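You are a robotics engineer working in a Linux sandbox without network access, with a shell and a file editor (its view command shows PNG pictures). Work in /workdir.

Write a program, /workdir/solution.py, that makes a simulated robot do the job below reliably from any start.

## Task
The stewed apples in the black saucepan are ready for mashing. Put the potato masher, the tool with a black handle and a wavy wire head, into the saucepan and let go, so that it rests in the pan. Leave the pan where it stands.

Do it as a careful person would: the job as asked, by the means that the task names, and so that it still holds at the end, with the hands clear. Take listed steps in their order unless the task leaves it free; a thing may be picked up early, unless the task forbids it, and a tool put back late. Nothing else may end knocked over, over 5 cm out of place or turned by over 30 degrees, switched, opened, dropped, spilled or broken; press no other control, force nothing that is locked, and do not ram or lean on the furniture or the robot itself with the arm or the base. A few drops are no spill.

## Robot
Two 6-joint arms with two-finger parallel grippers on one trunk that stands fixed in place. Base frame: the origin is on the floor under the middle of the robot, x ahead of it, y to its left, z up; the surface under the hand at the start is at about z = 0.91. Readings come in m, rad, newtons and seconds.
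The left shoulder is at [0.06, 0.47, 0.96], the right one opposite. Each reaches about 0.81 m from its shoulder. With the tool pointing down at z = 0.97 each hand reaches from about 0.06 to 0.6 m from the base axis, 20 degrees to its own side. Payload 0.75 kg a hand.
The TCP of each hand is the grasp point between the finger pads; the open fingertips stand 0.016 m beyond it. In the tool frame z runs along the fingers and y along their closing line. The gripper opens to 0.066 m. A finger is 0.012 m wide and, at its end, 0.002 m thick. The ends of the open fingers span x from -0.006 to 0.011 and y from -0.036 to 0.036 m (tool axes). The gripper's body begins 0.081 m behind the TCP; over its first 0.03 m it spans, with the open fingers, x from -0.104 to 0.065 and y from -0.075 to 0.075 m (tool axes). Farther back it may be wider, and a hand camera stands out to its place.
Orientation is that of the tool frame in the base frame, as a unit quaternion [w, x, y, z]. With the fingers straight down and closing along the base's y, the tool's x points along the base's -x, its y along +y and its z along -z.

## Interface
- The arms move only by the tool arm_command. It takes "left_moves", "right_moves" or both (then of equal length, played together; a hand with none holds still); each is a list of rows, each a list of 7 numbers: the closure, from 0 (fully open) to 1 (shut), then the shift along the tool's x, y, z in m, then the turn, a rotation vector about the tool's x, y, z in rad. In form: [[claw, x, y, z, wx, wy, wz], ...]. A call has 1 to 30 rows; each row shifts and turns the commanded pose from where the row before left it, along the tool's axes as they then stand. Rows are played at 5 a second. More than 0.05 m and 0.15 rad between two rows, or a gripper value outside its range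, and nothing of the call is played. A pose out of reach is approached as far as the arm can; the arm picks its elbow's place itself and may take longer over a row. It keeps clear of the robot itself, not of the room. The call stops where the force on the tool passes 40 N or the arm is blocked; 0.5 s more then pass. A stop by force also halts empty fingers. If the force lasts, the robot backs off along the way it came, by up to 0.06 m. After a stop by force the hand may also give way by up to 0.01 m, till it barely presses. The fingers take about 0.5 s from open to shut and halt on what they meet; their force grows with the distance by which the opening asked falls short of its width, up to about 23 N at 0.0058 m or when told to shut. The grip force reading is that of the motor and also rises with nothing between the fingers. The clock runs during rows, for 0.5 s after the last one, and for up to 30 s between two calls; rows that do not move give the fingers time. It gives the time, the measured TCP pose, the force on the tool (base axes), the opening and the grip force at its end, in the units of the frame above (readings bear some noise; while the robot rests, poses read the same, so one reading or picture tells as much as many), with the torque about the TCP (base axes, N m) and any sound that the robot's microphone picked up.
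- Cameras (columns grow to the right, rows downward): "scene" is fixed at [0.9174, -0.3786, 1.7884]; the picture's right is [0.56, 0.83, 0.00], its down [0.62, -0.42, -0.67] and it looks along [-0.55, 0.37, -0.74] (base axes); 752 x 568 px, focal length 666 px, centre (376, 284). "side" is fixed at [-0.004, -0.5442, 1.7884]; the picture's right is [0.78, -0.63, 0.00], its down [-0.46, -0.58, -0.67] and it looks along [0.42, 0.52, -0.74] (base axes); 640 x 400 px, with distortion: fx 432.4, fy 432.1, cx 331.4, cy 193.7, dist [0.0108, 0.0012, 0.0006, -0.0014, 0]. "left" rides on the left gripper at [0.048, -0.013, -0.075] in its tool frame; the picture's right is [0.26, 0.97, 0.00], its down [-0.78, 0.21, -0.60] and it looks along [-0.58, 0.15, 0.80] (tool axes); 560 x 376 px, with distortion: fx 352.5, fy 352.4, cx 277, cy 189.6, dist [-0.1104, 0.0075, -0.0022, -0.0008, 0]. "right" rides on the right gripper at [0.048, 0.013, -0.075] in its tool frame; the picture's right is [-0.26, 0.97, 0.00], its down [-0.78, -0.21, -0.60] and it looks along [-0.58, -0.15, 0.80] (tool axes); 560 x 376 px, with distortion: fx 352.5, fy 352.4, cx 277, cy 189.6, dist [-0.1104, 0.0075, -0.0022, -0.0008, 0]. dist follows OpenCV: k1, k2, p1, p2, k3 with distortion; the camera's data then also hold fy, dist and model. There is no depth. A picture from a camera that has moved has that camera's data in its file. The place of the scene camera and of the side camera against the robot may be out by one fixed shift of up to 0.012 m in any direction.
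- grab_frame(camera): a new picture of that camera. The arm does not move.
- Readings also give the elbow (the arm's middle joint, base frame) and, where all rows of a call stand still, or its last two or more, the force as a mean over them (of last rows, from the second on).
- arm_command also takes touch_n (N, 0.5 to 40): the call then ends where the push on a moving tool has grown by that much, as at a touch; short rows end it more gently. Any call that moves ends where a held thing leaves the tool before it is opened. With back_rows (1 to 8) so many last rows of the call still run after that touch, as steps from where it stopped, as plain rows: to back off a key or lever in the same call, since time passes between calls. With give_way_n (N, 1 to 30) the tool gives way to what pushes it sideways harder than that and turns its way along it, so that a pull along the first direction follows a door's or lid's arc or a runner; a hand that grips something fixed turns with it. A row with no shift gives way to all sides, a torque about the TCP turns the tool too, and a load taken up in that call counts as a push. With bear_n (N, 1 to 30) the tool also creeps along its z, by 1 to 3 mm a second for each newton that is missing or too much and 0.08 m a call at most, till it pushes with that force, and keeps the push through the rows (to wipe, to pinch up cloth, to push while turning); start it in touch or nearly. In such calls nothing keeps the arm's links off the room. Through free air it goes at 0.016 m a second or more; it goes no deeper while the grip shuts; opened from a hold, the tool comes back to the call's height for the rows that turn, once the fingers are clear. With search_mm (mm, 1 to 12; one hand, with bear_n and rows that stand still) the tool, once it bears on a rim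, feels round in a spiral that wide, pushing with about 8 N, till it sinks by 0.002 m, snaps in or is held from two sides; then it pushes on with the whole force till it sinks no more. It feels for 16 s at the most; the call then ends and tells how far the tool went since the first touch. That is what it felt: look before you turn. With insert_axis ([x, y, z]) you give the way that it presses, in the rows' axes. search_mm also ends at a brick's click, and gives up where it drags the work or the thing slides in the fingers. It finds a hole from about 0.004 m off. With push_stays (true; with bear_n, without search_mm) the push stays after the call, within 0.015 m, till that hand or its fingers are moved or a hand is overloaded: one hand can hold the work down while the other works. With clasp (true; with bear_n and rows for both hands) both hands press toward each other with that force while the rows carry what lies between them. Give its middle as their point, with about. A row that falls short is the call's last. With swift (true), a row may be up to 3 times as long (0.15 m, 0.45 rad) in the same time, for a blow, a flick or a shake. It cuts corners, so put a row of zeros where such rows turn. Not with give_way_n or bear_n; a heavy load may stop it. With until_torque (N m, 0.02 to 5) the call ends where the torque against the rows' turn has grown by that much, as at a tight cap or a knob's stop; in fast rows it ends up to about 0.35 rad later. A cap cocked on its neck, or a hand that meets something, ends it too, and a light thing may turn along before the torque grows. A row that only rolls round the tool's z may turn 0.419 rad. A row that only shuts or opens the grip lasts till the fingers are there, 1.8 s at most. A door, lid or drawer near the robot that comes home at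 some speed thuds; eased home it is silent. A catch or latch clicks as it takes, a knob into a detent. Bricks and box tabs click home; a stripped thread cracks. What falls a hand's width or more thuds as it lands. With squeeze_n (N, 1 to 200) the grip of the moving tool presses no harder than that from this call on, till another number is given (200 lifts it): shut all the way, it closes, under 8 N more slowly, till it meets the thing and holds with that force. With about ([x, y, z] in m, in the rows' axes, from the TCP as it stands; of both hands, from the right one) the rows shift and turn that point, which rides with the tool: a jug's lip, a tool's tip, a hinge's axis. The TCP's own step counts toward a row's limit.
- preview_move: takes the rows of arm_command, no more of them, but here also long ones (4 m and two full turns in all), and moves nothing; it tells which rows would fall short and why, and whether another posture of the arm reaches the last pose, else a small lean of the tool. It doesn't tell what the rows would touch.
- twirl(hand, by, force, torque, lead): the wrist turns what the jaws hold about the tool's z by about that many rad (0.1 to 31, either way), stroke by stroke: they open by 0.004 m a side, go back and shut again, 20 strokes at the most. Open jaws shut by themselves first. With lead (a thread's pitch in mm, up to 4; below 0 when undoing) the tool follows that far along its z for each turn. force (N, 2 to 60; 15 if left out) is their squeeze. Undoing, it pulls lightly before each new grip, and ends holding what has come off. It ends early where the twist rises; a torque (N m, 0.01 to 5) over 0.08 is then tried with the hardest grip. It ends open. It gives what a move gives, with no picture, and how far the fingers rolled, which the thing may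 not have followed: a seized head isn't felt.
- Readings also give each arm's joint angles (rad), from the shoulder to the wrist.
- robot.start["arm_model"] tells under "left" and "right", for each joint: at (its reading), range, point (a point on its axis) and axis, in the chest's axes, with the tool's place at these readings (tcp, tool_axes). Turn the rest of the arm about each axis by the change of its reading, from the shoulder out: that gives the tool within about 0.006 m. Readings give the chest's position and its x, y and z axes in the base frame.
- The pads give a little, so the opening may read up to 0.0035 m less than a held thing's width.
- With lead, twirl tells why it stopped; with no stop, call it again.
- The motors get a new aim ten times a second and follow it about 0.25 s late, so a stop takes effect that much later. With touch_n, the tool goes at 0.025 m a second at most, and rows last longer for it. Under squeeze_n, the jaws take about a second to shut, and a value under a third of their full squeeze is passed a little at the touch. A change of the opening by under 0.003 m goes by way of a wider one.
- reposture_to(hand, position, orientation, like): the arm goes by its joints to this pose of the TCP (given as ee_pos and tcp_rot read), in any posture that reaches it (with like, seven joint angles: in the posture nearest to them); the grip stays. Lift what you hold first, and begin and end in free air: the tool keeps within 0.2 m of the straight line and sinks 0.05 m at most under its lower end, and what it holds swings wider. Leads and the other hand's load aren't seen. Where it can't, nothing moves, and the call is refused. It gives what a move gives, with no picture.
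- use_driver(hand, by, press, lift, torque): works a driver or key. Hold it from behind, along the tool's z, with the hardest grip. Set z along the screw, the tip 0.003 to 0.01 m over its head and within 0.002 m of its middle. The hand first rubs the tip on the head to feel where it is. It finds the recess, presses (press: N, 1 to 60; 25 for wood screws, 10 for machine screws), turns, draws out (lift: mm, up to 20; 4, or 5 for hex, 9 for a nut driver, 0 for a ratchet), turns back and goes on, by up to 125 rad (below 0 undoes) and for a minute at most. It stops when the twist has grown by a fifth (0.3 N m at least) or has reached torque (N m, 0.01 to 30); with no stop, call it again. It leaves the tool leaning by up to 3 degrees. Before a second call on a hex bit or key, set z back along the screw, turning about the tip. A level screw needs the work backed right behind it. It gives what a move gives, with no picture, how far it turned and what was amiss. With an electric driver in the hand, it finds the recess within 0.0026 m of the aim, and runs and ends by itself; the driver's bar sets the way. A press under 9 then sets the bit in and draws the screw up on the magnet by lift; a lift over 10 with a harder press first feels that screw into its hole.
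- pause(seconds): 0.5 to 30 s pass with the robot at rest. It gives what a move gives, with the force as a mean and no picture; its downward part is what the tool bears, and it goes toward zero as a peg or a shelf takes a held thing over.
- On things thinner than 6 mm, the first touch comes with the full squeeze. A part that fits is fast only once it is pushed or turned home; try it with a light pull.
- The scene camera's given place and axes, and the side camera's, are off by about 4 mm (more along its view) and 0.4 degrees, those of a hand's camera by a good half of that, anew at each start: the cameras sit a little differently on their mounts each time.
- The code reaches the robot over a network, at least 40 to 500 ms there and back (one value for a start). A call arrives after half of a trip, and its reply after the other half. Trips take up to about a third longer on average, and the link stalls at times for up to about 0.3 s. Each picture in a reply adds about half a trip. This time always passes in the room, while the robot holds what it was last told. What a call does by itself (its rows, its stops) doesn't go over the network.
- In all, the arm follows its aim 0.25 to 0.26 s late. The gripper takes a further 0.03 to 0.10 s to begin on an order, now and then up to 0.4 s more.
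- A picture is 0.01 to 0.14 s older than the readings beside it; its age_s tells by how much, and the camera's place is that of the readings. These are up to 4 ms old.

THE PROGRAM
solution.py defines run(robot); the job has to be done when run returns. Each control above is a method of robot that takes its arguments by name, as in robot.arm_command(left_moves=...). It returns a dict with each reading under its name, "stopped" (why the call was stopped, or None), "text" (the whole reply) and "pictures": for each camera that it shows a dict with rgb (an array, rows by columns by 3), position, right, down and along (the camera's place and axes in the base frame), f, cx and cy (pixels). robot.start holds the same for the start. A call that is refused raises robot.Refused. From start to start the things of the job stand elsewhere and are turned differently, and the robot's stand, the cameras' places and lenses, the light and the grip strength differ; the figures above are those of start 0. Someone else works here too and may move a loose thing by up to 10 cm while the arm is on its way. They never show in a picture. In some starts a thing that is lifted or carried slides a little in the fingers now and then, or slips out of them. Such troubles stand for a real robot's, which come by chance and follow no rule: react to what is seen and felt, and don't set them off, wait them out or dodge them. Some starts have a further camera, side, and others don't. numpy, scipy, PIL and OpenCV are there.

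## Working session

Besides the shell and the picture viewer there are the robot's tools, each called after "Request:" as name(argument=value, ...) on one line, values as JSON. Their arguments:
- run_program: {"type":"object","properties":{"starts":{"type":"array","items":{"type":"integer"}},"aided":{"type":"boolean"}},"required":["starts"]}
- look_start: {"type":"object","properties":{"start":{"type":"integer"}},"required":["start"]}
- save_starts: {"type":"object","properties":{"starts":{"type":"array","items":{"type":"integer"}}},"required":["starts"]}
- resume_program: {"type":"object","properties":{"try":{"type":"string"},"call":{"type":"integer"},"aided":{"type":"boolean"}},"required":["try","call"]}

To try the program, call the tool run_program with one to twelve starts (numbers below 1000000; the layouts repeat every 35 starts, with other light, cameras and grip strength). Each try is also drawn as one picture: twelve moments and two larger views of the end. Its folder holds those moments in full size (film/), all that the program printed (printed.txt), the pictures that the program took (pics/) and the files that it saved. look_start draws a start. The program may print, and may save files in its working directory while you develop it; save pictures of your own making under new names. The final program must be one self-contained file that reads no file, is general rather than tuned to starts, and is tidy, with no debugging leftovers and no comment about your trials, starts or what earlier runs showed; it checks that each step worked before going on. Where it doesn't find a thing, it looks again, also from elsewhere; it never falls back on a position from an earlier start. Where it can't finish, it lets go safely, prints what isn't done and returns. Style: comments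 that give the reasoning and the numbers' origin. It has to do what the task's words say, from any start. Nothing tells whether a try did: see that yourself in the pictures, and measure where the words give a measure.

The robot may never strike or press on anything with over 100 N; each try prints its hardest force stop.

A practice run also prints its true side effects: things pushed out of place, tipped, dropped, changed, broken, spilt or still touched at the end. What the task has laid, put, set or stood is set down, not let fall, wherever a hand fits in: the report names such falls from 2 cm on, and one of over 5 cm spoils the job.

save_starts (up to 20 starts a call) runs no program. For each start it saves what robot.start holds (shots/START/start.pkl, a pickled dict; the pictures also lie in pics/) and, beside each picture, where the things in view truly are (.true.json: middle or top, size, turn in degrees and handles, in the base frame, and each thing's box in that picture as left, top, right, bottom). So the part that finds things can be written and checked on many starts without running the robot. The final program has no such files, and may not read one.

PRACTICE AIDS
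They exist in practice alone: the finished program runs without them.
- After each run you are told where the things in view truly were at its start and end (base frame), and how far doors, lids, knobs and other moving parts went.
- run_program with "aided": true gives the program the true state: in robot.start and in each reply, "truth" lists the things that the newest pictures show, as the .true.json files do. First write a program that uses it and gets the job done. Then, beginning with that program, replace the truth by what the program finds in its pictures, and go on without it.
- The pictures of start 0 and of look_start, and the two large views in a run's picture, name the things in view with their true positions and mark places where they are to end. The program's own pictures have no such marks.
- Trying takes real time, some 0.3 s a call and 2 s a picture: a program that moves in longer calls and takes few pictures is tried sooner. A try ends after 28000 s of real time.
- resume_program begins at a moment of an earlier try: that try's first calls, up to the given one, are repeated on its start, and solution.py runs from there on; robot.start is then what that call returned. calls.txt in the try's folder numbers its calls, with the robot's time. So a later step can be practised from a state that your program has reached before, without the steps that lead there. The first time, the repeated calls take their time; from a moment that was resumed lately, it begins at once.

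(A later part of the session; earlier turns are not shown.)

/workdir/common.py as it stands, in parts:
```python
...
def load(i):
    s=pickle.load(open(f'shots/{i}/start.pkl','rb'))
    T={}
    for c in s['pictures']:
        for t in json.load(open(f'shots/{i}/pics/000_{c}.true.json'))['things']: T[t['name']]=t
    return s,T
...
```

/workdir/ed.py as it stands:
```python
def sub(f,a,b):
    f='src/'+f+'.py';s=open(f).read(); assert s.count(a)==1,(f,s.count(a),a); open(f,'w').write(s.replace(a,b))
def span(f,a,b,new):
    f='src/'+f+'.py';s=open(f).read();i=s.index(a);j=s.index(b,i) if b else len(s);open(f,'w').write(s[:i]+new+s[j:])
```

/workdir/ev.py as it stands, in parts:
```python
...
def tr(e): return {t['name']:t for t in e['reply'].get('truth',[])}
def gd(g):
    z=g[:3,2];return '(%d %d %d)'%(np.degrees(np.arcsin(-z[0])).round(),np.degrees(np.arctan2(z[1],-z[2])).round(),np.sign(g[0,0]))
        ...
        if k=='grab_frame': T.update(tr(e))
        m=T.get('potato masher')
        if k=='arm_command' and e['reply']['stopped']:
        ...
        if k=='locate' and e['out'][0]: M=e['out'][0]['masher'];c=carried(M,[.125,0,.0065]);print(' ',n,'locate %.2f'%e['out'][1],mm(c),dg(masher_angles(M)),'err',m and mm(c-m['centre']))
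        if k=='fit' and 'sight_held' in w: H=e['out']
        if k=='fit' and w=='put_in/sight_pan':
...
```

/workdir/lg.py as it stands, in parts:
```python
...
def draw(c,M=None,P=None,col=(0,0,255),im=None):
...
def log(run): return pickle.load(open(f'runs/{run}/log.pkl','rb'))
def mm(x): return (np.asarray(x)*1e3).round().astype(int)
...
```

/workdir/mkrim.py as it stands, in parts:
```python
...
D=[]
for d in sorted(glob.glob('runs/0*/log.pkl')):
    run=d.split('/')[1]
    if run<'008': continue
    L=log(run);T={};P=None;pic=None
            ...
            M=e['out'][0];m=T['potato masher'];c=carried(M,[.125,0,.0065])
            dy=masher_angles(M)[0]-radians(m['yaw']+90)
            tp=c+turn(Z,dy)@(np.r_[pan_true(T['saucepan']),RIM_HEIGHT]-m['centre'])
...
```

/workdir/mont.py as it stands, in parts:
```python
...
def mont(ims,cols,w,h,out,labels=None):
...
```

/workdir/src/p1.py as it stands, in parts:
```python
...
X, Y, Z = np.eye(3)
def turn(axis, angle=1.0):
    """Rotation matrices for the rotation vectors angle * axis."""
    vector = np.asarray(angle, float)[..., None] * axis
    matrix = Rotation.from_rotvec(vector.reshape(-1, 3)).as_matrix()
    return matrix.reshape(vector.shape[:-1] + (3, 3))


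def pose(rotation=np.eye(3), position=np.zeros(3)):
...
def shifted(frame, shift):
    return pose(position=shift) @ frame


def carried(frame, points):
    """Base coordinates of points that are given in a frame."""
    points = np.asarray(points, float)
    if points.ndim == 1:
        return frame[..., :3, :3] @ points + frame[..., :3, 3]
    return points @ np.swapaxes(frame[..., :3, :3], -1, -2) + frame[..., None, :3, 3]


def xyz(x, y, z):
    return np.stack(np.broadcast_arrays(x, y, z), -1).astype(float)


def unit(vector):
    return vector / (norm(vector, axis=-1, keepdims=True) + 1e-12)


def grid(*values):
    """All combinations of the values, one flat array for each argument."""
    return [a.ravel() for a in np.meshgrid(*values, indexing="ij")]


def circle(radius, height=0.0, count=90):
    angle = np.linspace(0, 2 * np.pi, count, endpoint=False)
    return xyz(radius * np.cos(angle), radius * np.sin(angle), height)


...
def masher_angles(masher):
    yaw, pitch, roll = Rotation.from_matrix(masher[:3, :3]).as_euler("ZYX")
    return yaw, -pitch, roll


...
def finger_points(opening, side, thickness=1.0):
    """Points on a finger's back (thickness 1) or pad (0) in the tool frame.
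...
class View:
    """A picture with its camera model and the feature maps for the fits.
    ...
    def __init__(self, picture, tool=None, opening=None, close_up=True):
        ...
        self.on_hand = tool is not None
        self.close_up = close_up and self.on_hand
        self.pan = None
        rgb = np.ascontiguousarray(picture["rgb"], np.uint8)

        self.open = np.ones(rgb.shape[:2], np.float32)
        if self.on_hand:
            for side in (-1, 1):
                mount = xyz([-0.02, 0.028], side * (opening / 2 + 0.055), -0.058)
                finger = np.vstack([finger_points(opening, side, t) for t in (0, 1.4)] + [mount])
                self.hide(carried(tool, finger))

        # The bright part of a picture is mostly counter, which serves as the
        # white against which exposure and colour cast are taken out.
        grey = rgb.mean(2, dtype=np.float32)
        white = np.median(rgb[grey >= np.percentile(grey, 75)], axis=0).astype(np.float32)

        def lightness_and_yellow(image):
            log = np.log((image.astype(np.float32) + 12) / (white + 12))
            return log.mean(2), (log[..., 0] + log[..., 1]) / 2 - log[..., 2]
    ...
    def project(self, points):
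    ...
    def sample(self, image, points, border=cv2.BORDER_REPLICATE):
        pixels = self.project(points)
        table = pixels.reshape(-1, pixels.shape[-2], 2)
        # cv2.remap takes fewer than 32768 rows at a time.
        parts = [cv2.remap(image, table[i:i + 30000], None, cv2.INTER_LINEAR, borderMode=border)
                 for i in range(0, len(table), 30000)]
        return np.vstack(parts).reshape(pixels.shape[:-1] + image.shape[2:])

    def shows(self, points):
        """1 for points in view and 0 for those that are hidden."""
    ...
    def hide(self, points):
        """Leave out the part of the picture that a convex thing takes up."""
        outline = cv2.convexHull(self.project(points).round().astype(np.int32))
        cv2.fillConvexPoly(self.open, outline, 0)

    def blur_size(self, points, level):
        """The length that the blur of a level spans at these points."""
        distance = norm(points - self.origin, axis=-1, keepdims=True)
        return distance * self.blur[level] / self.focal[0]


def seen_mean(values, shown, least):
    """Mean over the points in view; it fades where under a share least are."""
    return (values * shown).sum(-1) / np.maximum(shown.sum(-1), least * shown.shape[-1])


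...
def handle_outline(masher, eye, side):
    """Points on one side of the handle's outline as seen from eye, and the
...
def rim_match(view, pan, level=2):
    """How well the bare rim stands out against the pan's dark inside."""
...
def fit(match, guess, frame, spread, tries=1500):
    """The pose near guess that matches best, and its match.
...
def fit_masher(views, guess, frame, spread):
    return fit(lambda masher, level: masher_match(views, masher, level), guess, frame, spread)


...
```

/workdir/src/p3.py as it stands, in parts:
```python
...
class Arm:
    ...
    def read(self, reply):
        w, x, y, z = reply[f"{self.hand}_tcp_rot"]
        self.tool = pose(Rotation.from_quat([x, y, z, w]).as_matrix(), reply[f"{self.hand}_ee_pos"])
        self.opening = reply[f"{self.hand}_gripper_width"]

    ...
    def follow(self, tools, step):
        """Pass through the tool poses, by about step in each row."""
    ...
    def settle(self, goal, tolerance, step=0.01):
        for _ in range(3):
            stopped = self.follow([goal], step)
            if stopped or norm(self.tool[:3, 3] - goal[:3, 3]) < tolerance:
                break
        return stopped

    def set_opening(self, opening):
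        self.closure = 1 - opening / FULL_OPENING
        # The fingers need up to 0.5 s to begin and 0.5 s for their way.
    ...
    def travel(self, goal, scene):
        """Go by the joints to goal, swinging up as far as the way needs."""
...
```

```bash
cd /workdir; export OMP_NUM_THREADS=1; sed -i "s/dy=masher_angles(M)\[0\]-radians(m\['yaw'\]+90)/dy=np.arctan2(-M[1,1],-M[0,1])-radians(m['yaw'])/; s/if run<'008': continue/if run<'013': continue/" mkrim.py; python mkrim.py | cut -c1-70; cat > t14.py <<'E'
from ev import *
from multiprocessing import Pool
D=pickle.load(open('rim.pkl','rb'))
def mkview(d):
    v=View(d['pic'],d['tool'],d['opening']);v.hide(np.vstack([p+.002*o for p,o in (handle_outline(d['M'],v.origin,k) for k in(-1,1))]));return v
if __name__=='__main__':
    I=[]
    for d in D[int(sys.argv[1])::int(sys.argv[2])]:
        v=mkview(d);im=draw(d['pic']);im[v.open<.5]=im[v.open<.5]//2+np.array([60,0,60],np.uint8)
        I.append(draw(d['pic'],None,d['prior'],(0,255,0),im))
    mont(I,4,490,329,'v/z.png',[f"{d['run'][9:]}:{d['n']}" for d in D[int(sys.argv[1])::int(sys.argv[2])]])
E
python t14.py 0 3
```

```text
013_start10 41 right prior err [ 4 -2  0] dyaw -1 tilt 38 [ 24 -29]
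013_start10 43 right prior err [-1 -2 -2] dyaw -1 tilt 39 [ 23 -29]
013_start17 22 right prior err [11  6 -1] dyaw 4 tilt 47 [30 41]
013_start17 24 right prior err [12  3 -1] dyaw 3 tilt 47 [31 38]
013_start19 24 right prior err [-1  6  0] dyaw 2 tilt 42 [ 26 -28]
013_start19 27 right prior err [-1  7  1] dyaw 3 tilt 42 [ 26 -26]
013_start24 58 right prior err [6 6 0] dyaw 2 tilt 40 [ 25 -26]
013_start24 60 right prior err [7 5 0] dyaw 2 tilt 40 [ 26 -26]
013_start30 22 right prior err [6 7 4] dyaw 5 tilt 49 [29 46]
013_start30 25 right prior err [8 7 3] dyaw 5 tilt 54 [28 52]
013_start8 50 right prior err [3 5 4] dyaw -2 tilt 47 [26 42]
013_start8 52 right prior err [9 3 7] dyaw -1 tilt 48 [26 44]
014_start10 40 right prior err [ 7 -1  4] dyaw -1 tilt 38 [ 22 -30]
014_start10 42 right prior err [3 0 1] dyaw 0 tilt 38 [ 22 -29]
014_start32 57 right prior err [ 0 -4 -1] dyaw -2 tilt 39 [23 27]
014_start32 59 right prior err [ 1 -3  0] dyaw -1 tilt 41 [23 30]
014_start5 53 left prior err [ 6 10  8] dyaw -1 tilt 34 [ 23 -20]
014_start5 55 left prior err [ 7 10  9] dyaw -1 tilt 34 [ 23 -22]
014_start7 39 left prior err [ 6 -3  1] dyaw 0 tilt 38 [ 22 -34]
014_start7 43 left prior err [ 8 -2  0] dyaw 1 tilt 45 [ 27 -38]
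015_start14 23 right prior err [5 2 4] dyaw 0 tilt 47 [26 40]
015_start14 25 right prior err [8 1 7] dyaw 2 tilt 47 [26 43]
015_start15 23 right prior err [-8 -2  9] dyaw 0 tilt 38 [19 31]
015_start15 25 right prior err [-6 -2 10] dyaw 1 tilt 37 [19 30]
015_start16 44 left prior err [ 8 13 -7] dyaw 3 tilt 25 [26  6]
015_start16 48 left prior err [12 13 -3] dyaw 4 tilt 31 [32  2]
015_start20 41 left prior err [0 4 0] dyaw -1 tilt 29 [23 -8]
015_start20 43 left prior err [0 4 2] dyaw 0 tilt 29 [24 -6]
015_start21 22 right prior err [ 7 -9  1] dyaw -6 tilt 47 [ 26 -44]
015_start21 24 right prior err [ 7 -7  0] dyaw -5 tilt 44 [ 25 -42]
015_start23 41 left prior err [ 1  2 -3] dyaw 3 tilt 27 [24  4]
015_start23 43 left prior err [10  1  1] dyaw 1 tilt 24 [22 -4]
015_start4 43 left prior err [ 3 -4 -1] dyaw -4 tilt 28 [25 -1]
015_start4 45 left prior err [ 7 -2  1] dyaw -4 tilt 23 [20 -1]
```

View /workdir/v/z.png

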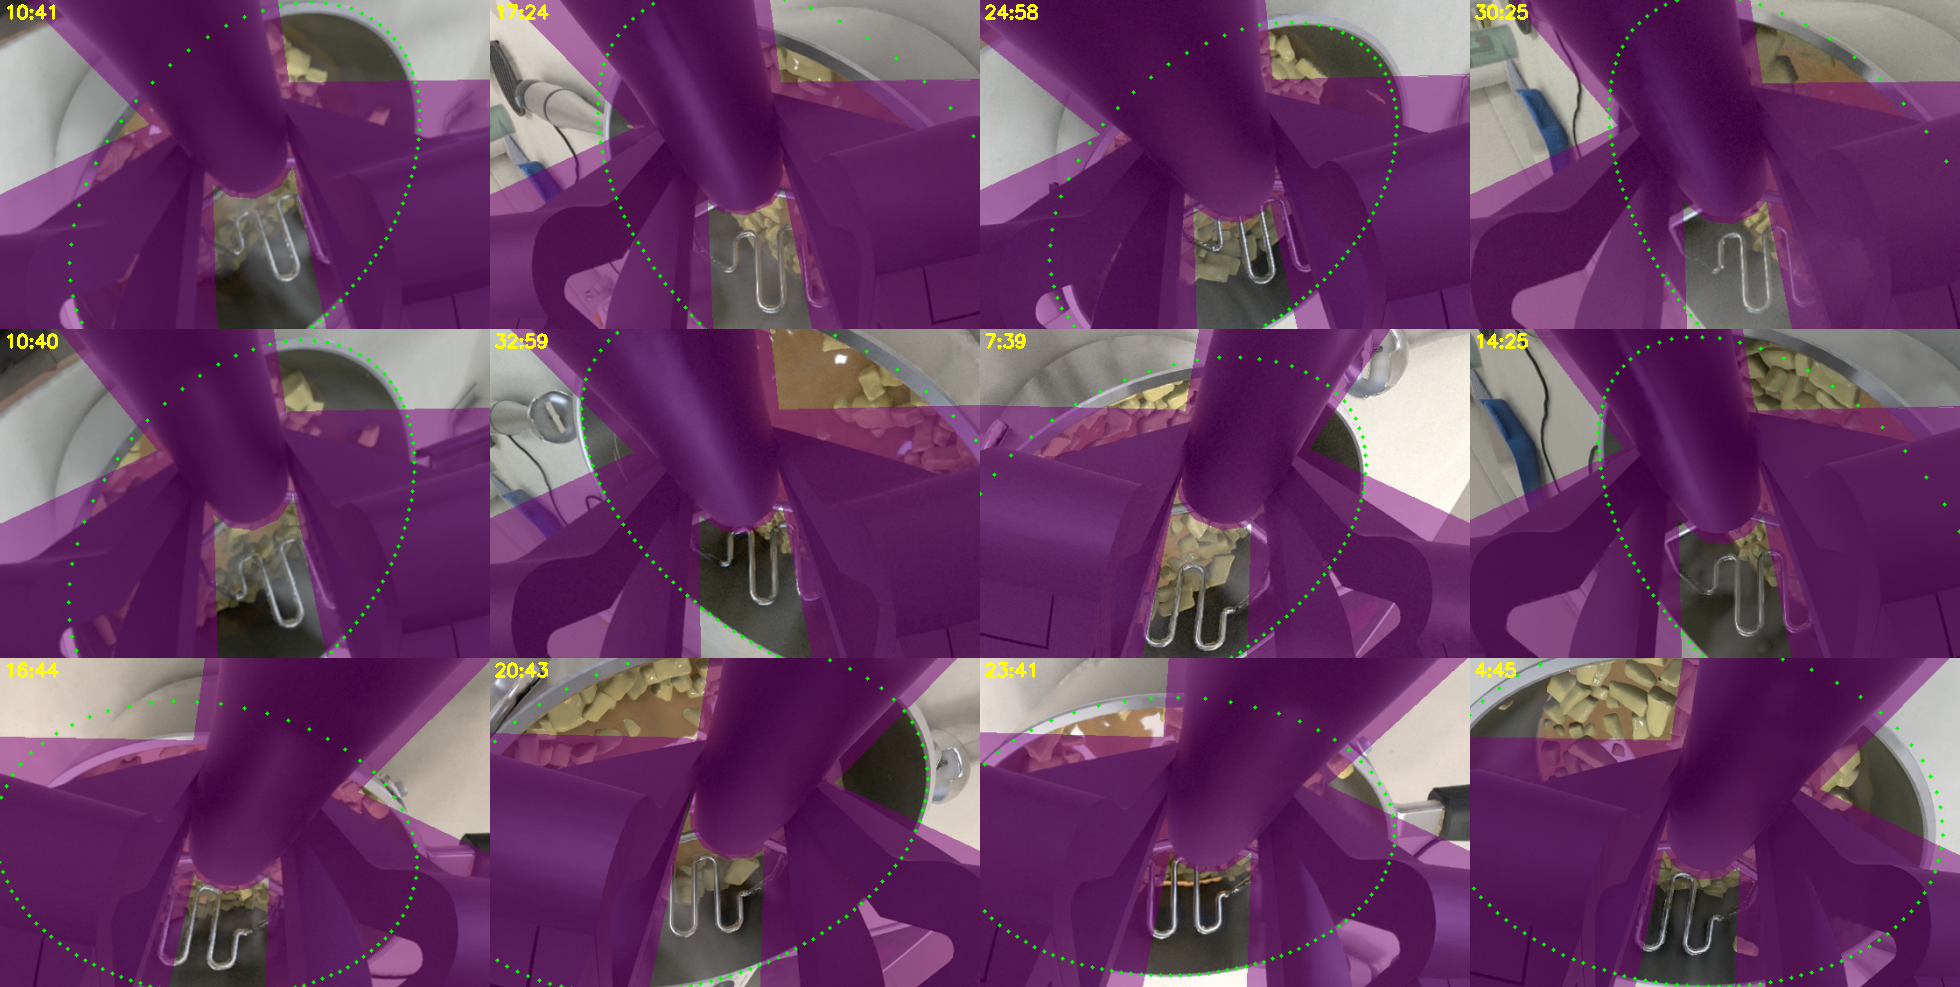

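```bash
cd /workdir; export OMP_NUM_THREADS=1; cat > t15.py <<'E'
from ev import *
import os
if not os.path.exists('fing.pkl'):
    G={}
    for d in sorted(glob.glob('runs/01[345]*/log.pkl')):
        A={}
        for e in pickle.load(open(d,'rb')):
            if e['kind']=='arm_command': R=e['reply']
            if e['kind']=='grab_frame' and e['args']['camera'] in('left','right'):
                h=e['args']['camera'];p=e['reply']['pictures'][h];o=R[h+'_gripper_width']
                w,x,y,z=R[h+'_tcp_rot'];t=pose(Rotation.from_quat([x,y,z,w]).as_matrix(),R[h+'_ee_pos'])
                G.setdefault((h,o>.05),[]).append((p,t,o))
    pickle.dump({k:(np.percentile([p['rgb'] for p,_,_ in v],80,axis=0).astype(np.uint8),v[0][0],v[0][1],np.mean([o for _,_,o in v]),len(v)) for k,v in G.items()},open('fing.pkl','wb'))
G=pickle.load(open('fing.pkl','rb'));I=[]
exec(open('fm.py').read())
for k,(im,p,t,o,n) in sorted(G.items()):
    print(k,o,n);p={**p,'rgb':im};v=View(p);im=draw(p)
    for side in(-1,1):
        for pts,col in zip(parts(o,side),((0,255,0),(0,0,255),(255,0,0))):
            cv2.polylines(im,[cv2.convexHull(v.project(carried(t,pts)).round().astype(np.int32))],True,col,1)
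    I.append(im)
mont(I,2,840,564,'v/z.png',[str(k) for k in sorted(G)])
E
cat > fm.py <<'E'
def parts(o,side):
    return [np.vstack([finger_points(o,side,t) for t in(0,1)]), xyz([-0.02,0.015,-0.02,.015],side*(o/2+np.array([.055,.055,.0,.0])),-0.058)]
E
python t15.py
```

```text
('left', False) 0.025241666666666662 36
('left', True) 0.06593055555555555 36
('right', False) 0.02552820512820513 78
('right', True) 0.06589651162790697 86
```

View /workdir/v/z.png

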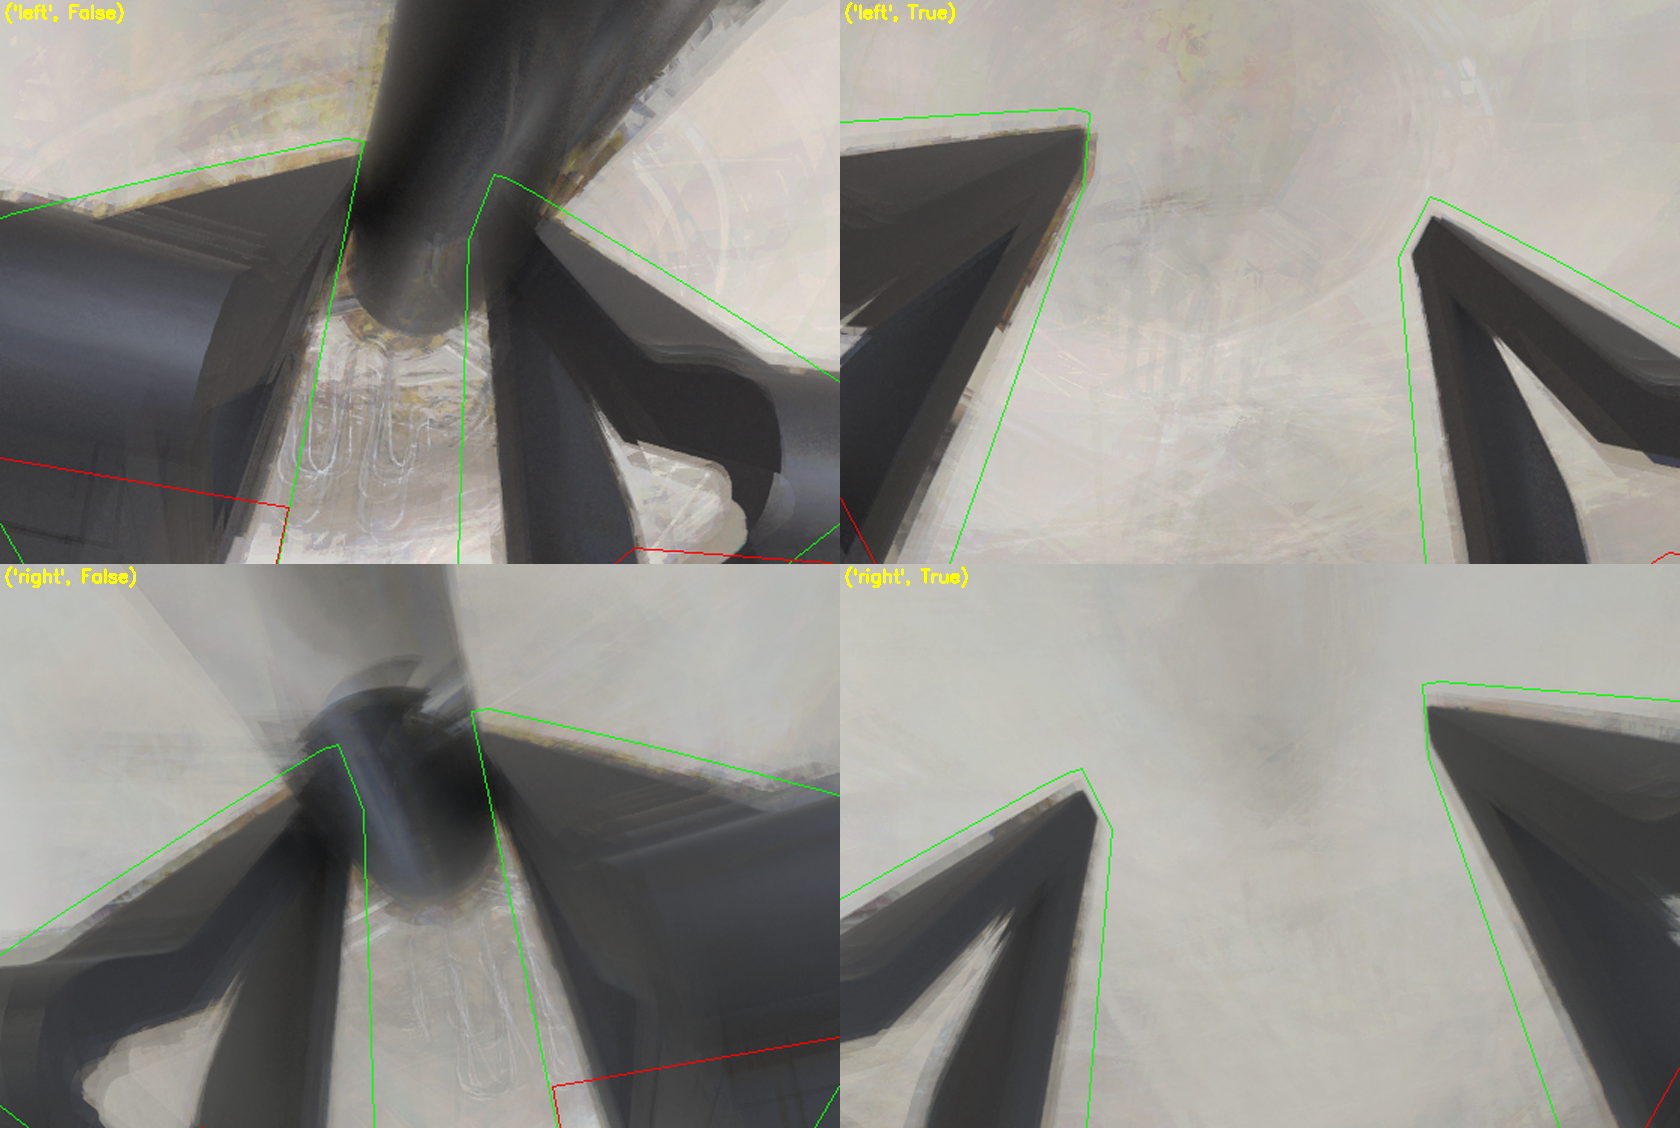

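```bash
cd /workdir; export OMP_NUM_THREADS=1; cat > fm.py <<'E'
def parts(o,side):
    x,y,z=grid([0,.022],[.012,.06],[-.033,-.06])
    return [np.vstack([finger_points(o,side,t) for t in(0.08,0.95)]), xyz(x,side*(o/2+y),z)]
E
sed -i 's/2,840,564/4,490,329/' t15.py; python t15.py
```

```text
('left', False) 0.025241666666666662 36
('left', True) 0.06593055555555555 36
('right', False) 0.02552820512820513 78
('right', True) 0.06589651162790697 86
```

View /workdir/v/z.png

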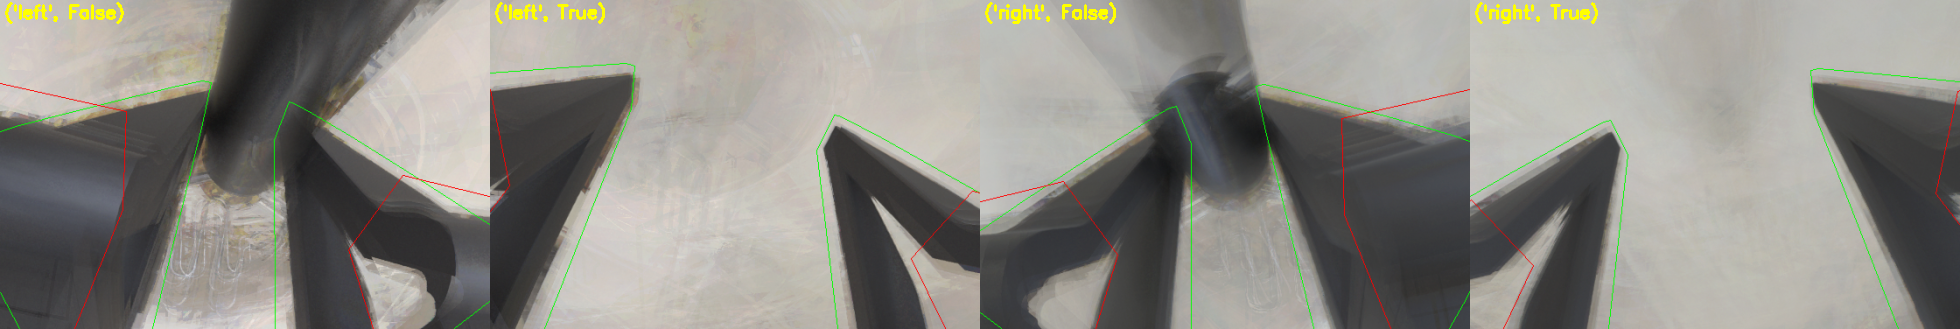

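```bash
cd /workdir; export OMP_NUM_THREADS=1; cp -r src src_bak2; python - <<'E'
from ed import *
sub('p1','''                mount = xyz([-0.02, 0.028], side * (opening / 2 + 0.055), -0.058)
                finger = np.vstack([finger_points(opening, side, t) for t in (0, 1.4)] + [mount])
                self.hide(carried(tool, finger))
''','''                finger = np.vstack([finger_points(opening, side, t) for t in (0.08, 0.95)])
                mount = xyz(*grid([0, 0.02], side * (opening / 2 + np.r_[0.012, 0.06]), [-0.033, -0.06]))
                self.hide(carried(tool, finger))
                self.hide(carried(tool, mount))
''')
sub('p3','''        for _ in range(3):
            if norm(arm.tool[:3, 3] - arm.home[:3, 3]) > 0.05:
                arm.travel(arm.home, self.scene)
''','''        for _ in range(3):
            if norm(arm.tool[:3, 3] - arm.home[:3, 3]) < 0.05:
                break
            if self.scene is None:
                arm.follow([arm.home], 0.03)
            else:
                arm.travel(arm.home, self.scene)
''')
E
cat > t16.py <<'E'
from t14 import *
exec(open('rv.py').read())
def job(d):
    v=mkview(d);R=turn(-Z,masher_angles(d['M'])[0]);rg=np.random.default_rng(1);out=[]
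    for k in range(5):
        g=shifted(d['prior'],rg.normal(size=3)*(.005,.005,.003)*(k>0))
        P,s=rimfit(v,g,d);out.append(np.r_[R@(P[:3,3]-d['true'])*1e3,s])
        if k==0: im=draw(d['pic'],None,P,(0,255,0))
    return np.array(out),im
if __name__=='__main__':
    O=Pool(2).map(job,D);E=np.array([o for o,_ in O])
    if '-v' in sys.argv:
      for d,e in zip(D,E): print(d['run'],d['n'],d['hand'][0],e[0,:3].round(),e[:,3].round(2),'along',e[:,0].round())
    print('mean',E.mean((0,1)).round(2),'sd',E.std((0,1)).round(2),'within sd',E.std(1).mean(0).round(2),'max along',E[...,0].min().round(1),E[...,0].max().round(1))
    w=np.argsort(-abs(E[:,0,0]-E[:,0,0].mean()))[:8];mont([O[i][1] for i in w],4,450,302,'v/z.png',[f"{D[i]['run'][9:]}:{D[i]['n']} {E[i,0].round(1)}" for i in w])
E
cat > rv.py <<'E'
import os
SP=eval(os.environ.get('SP','[0.004, 0.004, 0.002, 0.015, 0.015, 0]'))
def rimfit(v,g,d): return fit(lambda p,l:rim_match(v,p,l),g,pose(position=d['tool'][:3,3]),SP)
E
python t16.py; SP='[.008,.008,.004,.02,.02,0]' python t16.py -v
```

```text
mean [3.96 1.48 1.4  0.74] sd [4.57 5.57 3.42 0.12] within sd [1.05 1.39 0.67 0.03] max along -12.0 17.1
013_start10 41 r [ 0. -4. -2.] [0.77 0.79 0.79 0.73 0.79] along [ 0. -2. -2.  2. -2.]
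013_start10 43 r [-1. -1. -4.] [0.7 0.7 0.7 0.7 0.7] along [-1. -1. -1. -1. -1.]
013_start17 22 r [ 3. -1. -5.] [0.49 0.5  0.49 0.5  0.49] along [3. 4. 3. 4. 3.]
013_start17 24 r [ 3.  6. -6.] [0.5  0.51 0.53 0.46 0.51] along [3. 4. 3. 5. 4.]
013_start19 24 r [ 0.  1. -2.] [0.87 0.87 0.87 0.87 0.87] along [0. 1. 1. 0. 0.]
013_start19 27 r [1. 2. 1.] [0.82 0.82 0.78 0.78 0.82] along [1. 1. 1. 1. 1.]
013_start24 58 r [4. 1. 1.] [0.89 0.89 0.89 0.89 0.89] along [4. 5. 5. 5. 4.]
013_start24 60 r [ 4. -1.  1.] [0.81 0.81 0.8  0.81 0.81] along [4. 4. 5. 4. 4.]
013_start30 22 r [6. 5. 1.] [0.82 0.82 0.82 0.82 0.82] along [6. 6. 6. 6. 6.]
013_start30 25 r [ 6. -0.  6.] [0.67 0.68 0.67 0.67 0.67] along [6. 6. 6. 6. 6.]
013_start8 50 r [ 2.  3. -0.] [0.81 0.81 0.81 0.81 0.81] along [2. 3. 3. 3. 2.]
013_start8 52 r [ 9. -0.  2.] [0.8 0.8 0.8 0.8 0.8] along [9. 9. 9. 9. 8.]
014_start10 40 r [ 5. -1.  2.] [0.72 0.74 0.73 0.72 0.73] along [5. 1. 3. 6. 3.]
014_start10 42 r [ 3.  1. -1.] [0.62 0.62 0.62 0.62 0.62] along [3. 3. 3. 3. 3.]
014_start32 57 r [-10.   5.  -2.] [0.84 0.83 0.84 0.81 0.84] along [-10.  -9. -10.  -9. -10.]
014_start32 59 r [ 2. -0. -0.] [0.8  0.84 0.8  0.85 0.84] along [ 2. 13.  2. 13. 14.]
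014_start5 53 l [3. 3. 4.] [0.81 0.81 0.84 0.79 0.81] along [ 3.  3. -0.  3.  3.]
014_start5 55 l [17. 21. 10.] [0.81 0.82 0.81 0.81 0.82] along [17. 17. 17. 17. 17.]
014_start7 39 l [-3. -6.  6.] [0.8  0.81 0.82 0.83 0.85] along [-3. -2. -3. -3. -4.]
014_start7 43 l [ 1. -1.  1.] [0.83 0.83 0.83 0.83 0.83] along [1. 1. 1. 1. 1.]
015_start14 23 r [ 9. -2.  5.] [0.68 0.68 0.68 0.68 0.68] along [9. 9. 9. 9. 9.]
015_start14 25 r [11. -2.  5.] [0.67 0.67 0.66 0.54 0.67] along [11. 11. 12. 15. 11.]
015_start15 23 r [ 1. -2.  6.] [0.76 0.72 0.76 0.77 0.76] along [1. 2. 2. 2. 1.]
015_start15 25 r [ 5. -3.  4.] [0.84 0.83 0.84 0.84 0.84] along [5. 5. 4. 5. 4.]
015_start16 44 l [ 0.  1. -7.] [0.84 0.85 0.84 0.84 0.84] along [0. 1. 0. 1. 0.]
015_start16 48 l [ 2.  1. -3.] [0.88 0.89 0.89 0.89 0.89] along [2. 2. 2. 2. 2.]
015_start20 41 l [ 1.  1. -1.] [0.71 0.71 0.71 0.71 0.71] along [1. 1. 1. 1. 1.]
015_start20 43 l [1. 2. 1.] [0.76 0.77 0.77 0.77 0.75] along [1. 9. 9. 9. 9.]
015_start21 22 r [ 4. -4. -1.] [0.9 0.9 0.9 0.9 0.9] along [4. 4. 4. 4. 4.]
015_start21 24 r [ 2. -0.  1.] [0.83 0.83 0.83 0.83 0.81] along [2. 3. 3. 3. 2.]
015_start23 41 l [-14.   3.  -6.] [0.89 0.88 0.89 0.89 0.89] along [-14.  -1. -14. -14. -14.]
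015_start23 43 l [8. 9. 3.] [0.8  0.8  0.84 0.84 0.82] along [8. 8. 9. 9. 9.]
015_start4 43 l [ 2. -1. -1.] [0.86 0.86 0.86 0.86 0.86] along [2. 2. 2. 2. 2.]
015_start4 45 l [10. 10.  5.] [0.79 0.8  0.77 0.79 0.8 ] along [10. 10. 10. 10. 10.]
mean [3.45 1.39 1.04 0.78] sd [5.52 5.7  3.8  0.1 ] within sd [0.75 1.03 0.72 0.01] max along -14.5 17.2
```

View /workdir/v/z.png

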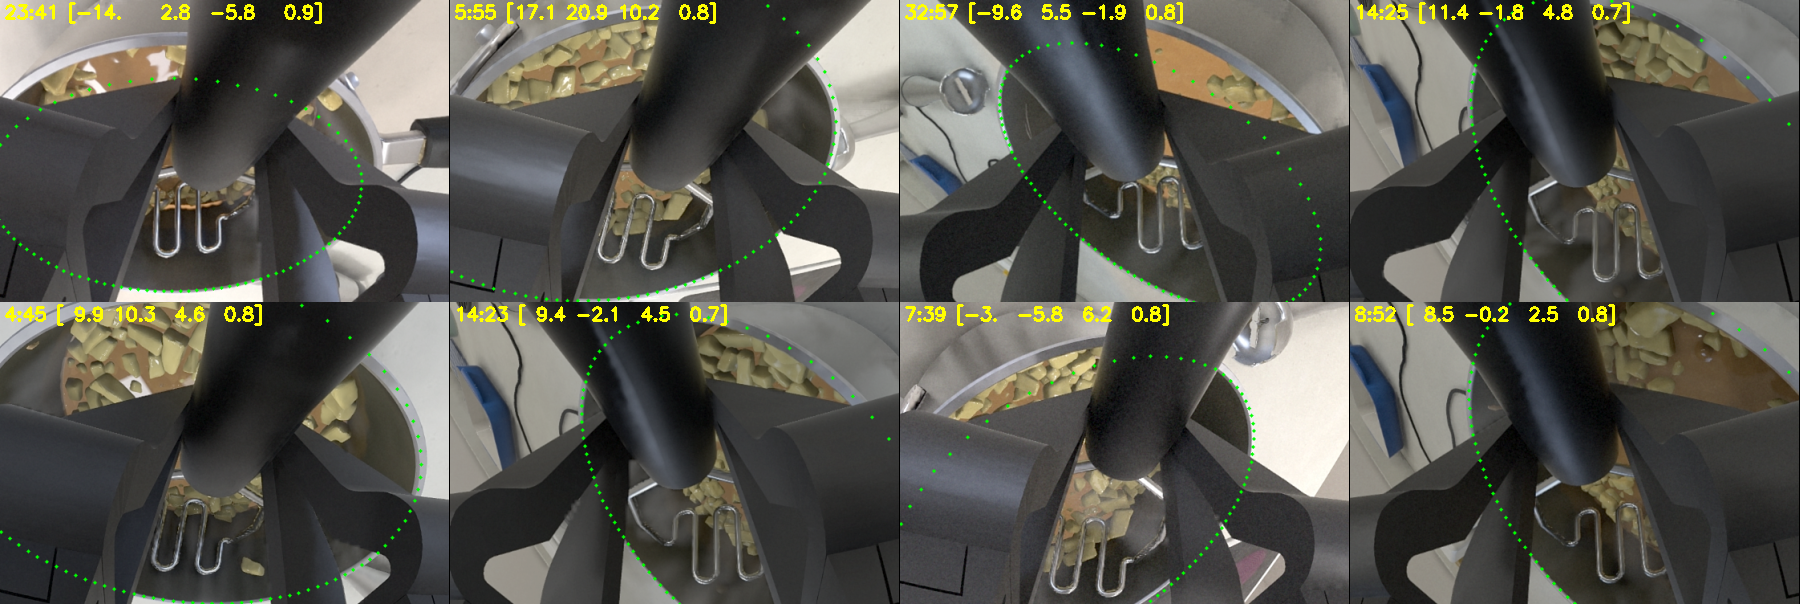

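```bash
cd /workdir; export OMP_NUM_THREADS=1; cat > rv.py <<'E'
import os
SP=eval(os.environ.get('SP','[.008,.008,.004,.02,.02,0]'));LE=float(os.environ.get('LE',.1));SC=float(os.environ.get('SC',.8));RR=float(os.environ.get('RR',.099))
def rim_match(view, pan, level=2):
    points = carried(pan, circle(RR, count=180))
    tangent = np.cross(pan[..., None, :3, 2], points - pan[..., None, :3, 3])
    outward = unit(np.cross(points - view.origin, tangent))
    blur = view.blur_size(points, level)
    step = 1.5 * blur * outward
    inner, outer = (view.sample(view.blues[level], points + k * step) for k in (-1, 1))
    weight = view.shows(points - step) * view.shows(points + step) / blur[..., 0]
    return seen_mean(np.tanh((outer - inner) / SC), weight * blur.mean(-2),LE)
def rimfit(v,g,d): return fit(lambda p,l:rim_match(v,p,l),g,pose(position=d['tool'][:3,3]),SP)
E
for o in "LE=.2" "LE=.3" "LE=.45 SC=.5" ; do echo $o; env $o python t16.py; done; LE=.45 python t16.py -v
```

```text
LE=.2
mean [3.33 0.22 0.66 0.74] sd [3.81 4.89 3.58 0.11] within sd [0.54 1.01 0.65 0.02] max along -9.2 17.4
LE=.3
mean [3.37 0.12 0.47 0.61] sd [2.9  2.73 3.06 0.16] within sd [0.35 0.67 0.52 0.01] max along -1.1 11.7
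LE=.45 SC=.5
mean [3.48 0.34 0.57 0.51] sd [2.92 3.24 3.17 0.17] within sd [0.41 0.83 0.67 0.01] max along -0.9 12.4
013_start10 41 r [6. 5. 1.] [0.53 0.53 0.53 0.53 0.52] along [6. 6. 6. 6. 6.]
013_start10 43 r [-1. -1. -4.] [0.41 0.41 0.41 0.41 0.41] along [-1. -1. -1. -1. -1.]
013_start17 22 r [ 3. -0. -6.] [0.15 0.14 0.15 0.16 0.15] along [3. 3. 3. 8. 3.]
013_start17 24 r [ 6. -2. -3.] [0.25 0.25 0.25 0.25 0.25] along [6. 6. 6. 6. 6.]
013_start19 24 r [ 1.  2. -0.] [0.39 0.38 0.39 0.39 0.39] along [1. 1. 1. 1. 0.]
013_start19 27 r [1. 6. 4.] [0.37 0.37 0.37 0.37 0.37] along [1. 1. 1. 1. 1.]
013_start24 58 r [ 4. -0.  0.] [0.54 0.54 0.54 0.54 0.54] along [4. 4. 4. 4. 4.]
013_start24 60 r [5. 0. 3.] [0.41 0.41 0.41 0.41 0.41] along [5. 5. 5. 5. 5.]
013_start30 22 r [6. 3. 1.] [0.32 0.32 0.32 0.32 0.29] along [6. 6. 6. 6. 5.]
013_start30 25 r [5. 4. 0.] [0.3  0.29 0.3  0.3  0.3 ] along [5. 6. 5. 5. 5.]
013_start8 50 r [ 2.  2. -1.] [0.34 0.32 0.32 0.32 0.34] along [2. 3. 3. 3. 2.]
013_start8 52 r [ 8. -0.  2.] [0.38 0.38 0.38 0.38 0.38] along [8. 8. 8. 8. 8.]
014_start10 40 r [10.  5.  4.] [0.44 0.46 0.45 0.45 0.45] along [10. 10. 10. 10.  7.]
014_start10 42 r [ 3.  1. -1.] [0.36 0.35 0.36 0.36 0.36] along [3. 3. 3. 3. 3.]
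014_start32 57 r [ 1. -0. -1.] [0.55 0.55 0.55 0.55 0.55] along [1. 1. 2. 1. 1.]
014_start32 59 r [ 2. -1.  0.] [0.53 0.53 0.52 0.53 0.54] along [2. 2. 2. 3. 2.]
014_start5 53 l [3. 3. 4.] [0.56 0.56 0.57 0.56 0.57] along [3. 3. 3. 3. 3.]
014_start5 55 l [4. 4. 7.] [0.51 0.55 0.61 0.54 0.54] along [4. 4. 4. 4. 4.]
014_start7 39 l [ 3. -3.  1.] [0.36 0.36 0.36 0.36 0.37] along [3. 3. 3. 3. 3.]
014_start7 43 l [ 2. -2.  1.] [0.26 0.25 0.26 0.27 0.26] along [2. 2. 2. 1. 2.]
015_start14 23 r [ 9. -2.  4.] [0.36 0.36 0.36 0.36 0.36] along [ 9.  9. 10.  9.  9.]
015_start14 25 r [12. -2.  5.] [0.38 0.36 0.38 0.38 0.38] along [12. 12. 12. 12. 12.]
015_start15 23 r [ 1. -3.  7.] [0.36 0.36 0.36 0.38 0.37] along [1. 1. 1. 2. 1.]
015_start15 25 r [ 4. -6.  7.] [0.31 0.34 0.34 0.34 0.34] along [4. 4. 4. 4. 4.]
015_start16 44 l [ 4.  9. -4.] [0.13 0.34 0.1  0.34 0.12] along [4. 1. 5. 1. 4.]
015_start16 48 l [ 2.  1. -2.] [0.53 0.53 0.53 0.53 0.53] along [2. 2. 2. 2. 2.]
015_start20 41 l [ 1.  1. -1.] [0.64 0.64 0.64 0.64 0.64] along [1. 1. 1. 1. 1.]
015_start20 43 l [1. 2. 1.] [0.61 0.62 0.62 0.62 0.62] along [1. 1. 0. 0. 0.]
015_start21 22 r [ 1. -8. -3.] [0.31 0.31 0.32 0.32 0.32] along [1. 5. 2. 3. 2.]
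015_start21 24 r [ 2.  0. -0.] [0.43 0.43 0.43 0.43 0.43] along [2. 2. 2. 2. 2.]
015_start23 41 l [-1.  2. -3.] [0.69 0.69 0.69 0.68 0.69] along [-1. -1. -1. -0. -1.]
015_start23 43 l [ 3. -0. -1.] [0.69 0.72 0.72 0.73 0.72] along [3. 3. 3. 3. 3.]
015_start4 43 l [ 1. -1. -2.] [0.66 0.66 0.62 0.65 0.64] along [1. 1. 2. 2. 2.]
015_start4 45 l [ 5. -0. -1.] [0.65 0.65 0.63 0.62 0.64] along [5. 5. 4. 4. 5.]
mean [3.54 0.45 0.59 0.44] sd [2.9  2.82 3.08 0.14] within sd [0.31 0.59 0.51 0.01] max along -1.2 12.3
```

```bash
cd /workdir; export OMP_NUM_THREADS=1; cat > mkheld.py <<'E'
from ev import *
D=[]
for d in sorted(glob.glob('runs/0*/log.pkl')):
    run=d.split('/')[1]
    if run<'013': continue
    L=log(run);T={};s=''
    for e in L:
        k=e['kind'];w=e['where'].replace('step/','')
        if k=='follow':A=e['after']
        if k=='grab_frame': T.update(tr(e));pic=e['reply']['pictures'][e['args']['camera']];n=e['n']
        if k=='fit' and 'sight_held' in w:
            M=e['out'][0];g=inv(M)@A['tool'];g0=inv(e['args'][1])@A['tool']
            if w.startswith('take'): s+=f"\n{run} {A['hand'][0]} {gd(g0)} x0 {mm(g0[[0,2],3])}:";first=inv(g0)
            s+=f" {mm(g[[0,2],3])}{np.degrees(np.arcsin(-g[0,2])):.0f}/{e['out'][1]:.2f}"
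            D.append(dict(run=run,n=n,pic=pic,tool=A['tool'],opening=A['opening'],M=M,guess=e['args'][1],first=first,true=T['potato masher'],hand=A['hand'],w=w))
    print(s[1:])
pickle.dump(D,open('held.pkl','wb'))
E
python mkheld.py
```

```text
013_start10 r (-34 -6 -1) x0 [159   2]: [160  -3]-34/0.49 [154  -9]-35/0.45
013_start10 r (31 -9 1) x0 [155   5]: [155   3]32/0.42 [150   5]29/0.42 [148   5]28/0.41 [151   4]29/0.51 [146   4]28/0.43
013_start17 r (22 4 1) x0 [157   4]: [155   0]22/0.57 [157   2]22/0.47 [153   1]22/0.54 [154   1]21/0.51 [154   1]22/0.44
013_start19 r (30 -15 1) x0 [157   4]: [155   2]30/0.54 [154  -4]26/0.55 [154  -4]25/0.55 [154  -6]25/0.58 [155  -5]25/0.50
013_start24 r (-50 2 -1) x0 [160   1]: [155   2]-54/0.43
013_start24 r (-42 3 -1) x0 [156   1]: [157   2]-49/0.42 [155   4]-50/0.42
013_start24 r (31 -2 1) x0 [158   0]: [159  -3]31/0.52 [160  -3]31/0.42 [159  -3]30/0.45 [159  -3]30/0.45 [160  -3]30/0.47
013_start30 r (22 5 1) x0 [159   1]: [158   0]22/0.51 [157   0]22/0.48 [160  -1]21/0.50 [160   0]22/0.47 [159   0]22/0.42


013_start8 r (22 4 1) x0 [155   5]: [154   4]23/0.50 [154   4]22/0.59 [155   3]22/0.55 [153   3]22/0.59 [158   6]22/0.51
014_start10 r (-42 -3 -1) x0 [158   2]: [152   4]-48/0.44 [151   5]-48/0.38
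014_start10 r (30 -7 1) x0 [158   4]: [151   3]28/0.57 [148   4]24/0.52 [153   6]23/0.49 [155   6]24/0.47 [151   5]24/0.46
014_start32 r (-51 -1 -1) x0 [161   0]: [161  -3]-49/0.39 [161  -2]-50/0.42
014_start32 r (30 7 1) x0 [157   5]: [153   1]30/0.62 [158   3]30/0.53 [157   3]30/0.56 [155   3]30/0.52 [156   3]29/0.41
014_start5 r (-26 -1 1) x0 [158   1]: [156  -3]-25/0.42 [153   1]-25/0.46
014_start5 l (30 7 1) x0 [158   3]: [158   1]30/0.58 [156   0]27/0.53 [160   1]27/0.54 [159   1]27/0.54 [162   2]27/0.48
014_start7 r (6 -2 1) x0 [157  -1]: [158  -1]-7/0.41 [159   1]-10/0.41
014_start7 l (30 -1 1) x0 [157   3]: [152  10]21/0.58 [151   8]19/0.41 [151   5]18/0.56 [151   5]17/0.50 [151   4]20/0.49
015_start14 r (22 7 1) x0 [156   5]: [155   2]22/0.61 [156   3]22/0.48 [158   3]22/0.51 [162   3]22/0.46 [165   5]22/0.42
015_start15 r (22 4 1) x0 [156   3]: [159   1]23/0.51 [161  -1]21/0.46 [154  -5]19/0.45 [148  -6]19/0.39 [150  -5]18/0.38
015_start16 r (-41 7 -1) x0 [157   0]: [159  -2]-42/0.48 [154  -1]-46/0.46
015_start16 l (30 3 1) x0 [156   2]: [157  -2]26/0.50 [155  -6]24/0.55 [156  -5]24/0.45 [154  -6]24/0.45 [158  -6]29/0.44
015_start18 r (-42 -4 -1) x0 [158   1]: [157  -3]-42/0.47 [154  -1]-48/0.45
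015_start18 l (30 1 1) x0 [158   0]: [155  -2]30/0.45 [147   0]33/0.12 [145   1]35/0.12 [148   3]36/0.16 [144  15]42/0.37 [147  16]45/0.33
015_start20 r (-42 -1 -1) x0 [158   0]: [153   4]-47/0.41 [152   5]-49/0.37
015_start20 l (30 -8 1) x0 [158   5]: [153   0]29/0.48 [150   3]30/0.44 [149   2]29/0.51 [154   3]28/0.51 [155   3]28/0.47
015_start21 r (22 -5 1) x0 [159   3]: [160   1]21/0.57 [157   1]23/0.49 [161   1]23/0.56 [160   0]22/0.60 [160   0]22/0.56
015_start23 r (-42 2 -1) x0 [157   1]: [153   1]-41/0.51 [148  -2]-48/0.40
015_start23 l (30 -7 1) x0 [158   2]: [157   0]30/0.53 [156  -1]30/0.57 [155   0]30/0.46 [156  -1]30/0.48 [158   0]27/0.50
015_start4 r (-42 11 -1) x0 [159   5]: [161   9]-55/0.43 [161  13]-57/0.47
015_start4 l (30 3 1) x0 [157   0]: [155  -1]30/0.47 [156  -1]30/0.53 [158   0]30/0.53 [156  -1]30/0.52 [158  -1]26/0.50
```

```bash
cd /workdir; export OMP_NUM_THREADS=1; cat > t17.py <<'E'
from ev import *
from multiprocessing import Pool
import os
D=pickle.load(open('held.pkl','rb'))
SPH=eval(os.environ.get('SPH','[0.006, 0.0015, 0.003, 0.1, 0.08, 0.02]'))
if os.environ.get('HV'): exec(open(os.environ['HV']).read())
def job(run):
    s=run;I=[];X=[]
    for d in D:
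        if d['run']!=run or d['first'][2,0]>-.2: continue
        if d['w'].startswith('take'): held=d['first']
        v=View(d['pic'],d['tool'],d['opening']);guess=d['tool']@held
        along = guess[:3, 0];normal = unit(np.cross(along, d['tool'][:3, 1]))
        frame = pose(np.c_[along, np.cross(normal, along), normal], d['tool'][:3, 3])
        M,m=fit_masher([v],guess,frame,SPH);held=inv(d['tool'])@M;g=inv(held)
        s+=f" {mm(g[[0,2],3])}{np.degrees(np.arcsin(-g[0,2])):.0f}/{m:.2f}";X.append(g[0,3])
        if run in sys.argv: I.append(draw(d['pic'],M)[60:,140:420])
    return s,I,np.std(X)
if __name__=='__main__':
    R=Pool(2).map(job,sorted({d['run'] for d in D if d['run']!='015_start18'}))
    for s,_,_ in R: print(s)
    print('mean sd',np.mean([x for _,_,x in R])*1e3)
    I=[i for _,I,_ in R for i in I]
    if I: mont(I,5,392,442,'v/z.png',list(range(len(I))))
E
python t17.py 015_start14 015_start15
```

```text
013_start10 [154   3]32/0.40 [148   5]29/0.41 [150   4]29/0.45 [151   4]29/0.51 [154   5]28/0.47
013_start17 [156   1]22/0.60 [157   1]22/0.47 [150   1]21/0.51 [152   0]21/0.51 [154   0]21/0.43
013_start19 [155   2]30/0.55 [154  -4]26/0.52 [156  -4]25/0.55 [157  -5]25/0.56 [153  -6]25/0.51
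013_start24 [161  -2]31/0.48 [161  -3]31/0.41 [155  -4]30/0.42 [155  -4]31/0.45 [153  -5]31/0.49
013_start30 [160   0]22/0.50 [156   0]22/0.49 [158  -1]21/0.49 [160   0]22/0.48 [159  -1]21/0.40
013_start8 [155   4]23/0.50 [155   4]22/0.59 [155   3]22/0.55 [153   3]22/0.58 [161   6]22/0.52
014_start10 [151   3]28/0.55 [148   4]24/0.52 [151   5]23/0.49 [151   5]23/0.48 [149   4]23/0.47
014_start32 [156   2]30/0.57 [157   3]30/0.52 [156   3]30/0.58 [155   3]30/0.54 [157   4]29/0.44
014_start5 [158   1]30/0.58 [156   0]27/0.52 [159   1]27/0.54 [159   1]27/0.54 [156   0]26/0.52
014_start7 [152  10]21/0.57 [149   9]19/0.41 [150   5]18/0.56 [151   5]17/0.50 [151   4]21/0.49
015_start14 [156   2]22/0.59 [158   4]22/0.46 [158   3]22/0.51 [154   3]22/0.48 [159   4]22/0.47
015_start15 [157   0]23/0.55 [157  -2]20/0.44 [153  -5]19/0.47 [148  -6]18/0.43 [153  -3]18/0.39
015_start16 [157  -2]27/0.50 [158  -5]24/0.53 [160  -4]24/0.46 [159  -5]24/0.45 [159  -5]29/0.46
015_start20 [153   0]29/0.48 [149   3]29/0.44 [148   3]28/0.48 [150   3]28/0.44 [152   2]28/0.47
015_start21 [158   1]21/0.58 [157   1]23/0.45 [162   1]23/0.56 [159   0]22/0.60 [159   0]22/0.57
015_start23 [158   0]30/0.53 [156  -1]30/0.57 [155   0]30/0.46 [156  -1]30/0.48 [159   0]27/0.50
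015_start4 [158  -1]30/0.44 [158   0]30/0.50 [160   1]30/0.52 [158  -1]30/0.50 [158  -1]26/0.48
mean sd 1.7400798239776905
```

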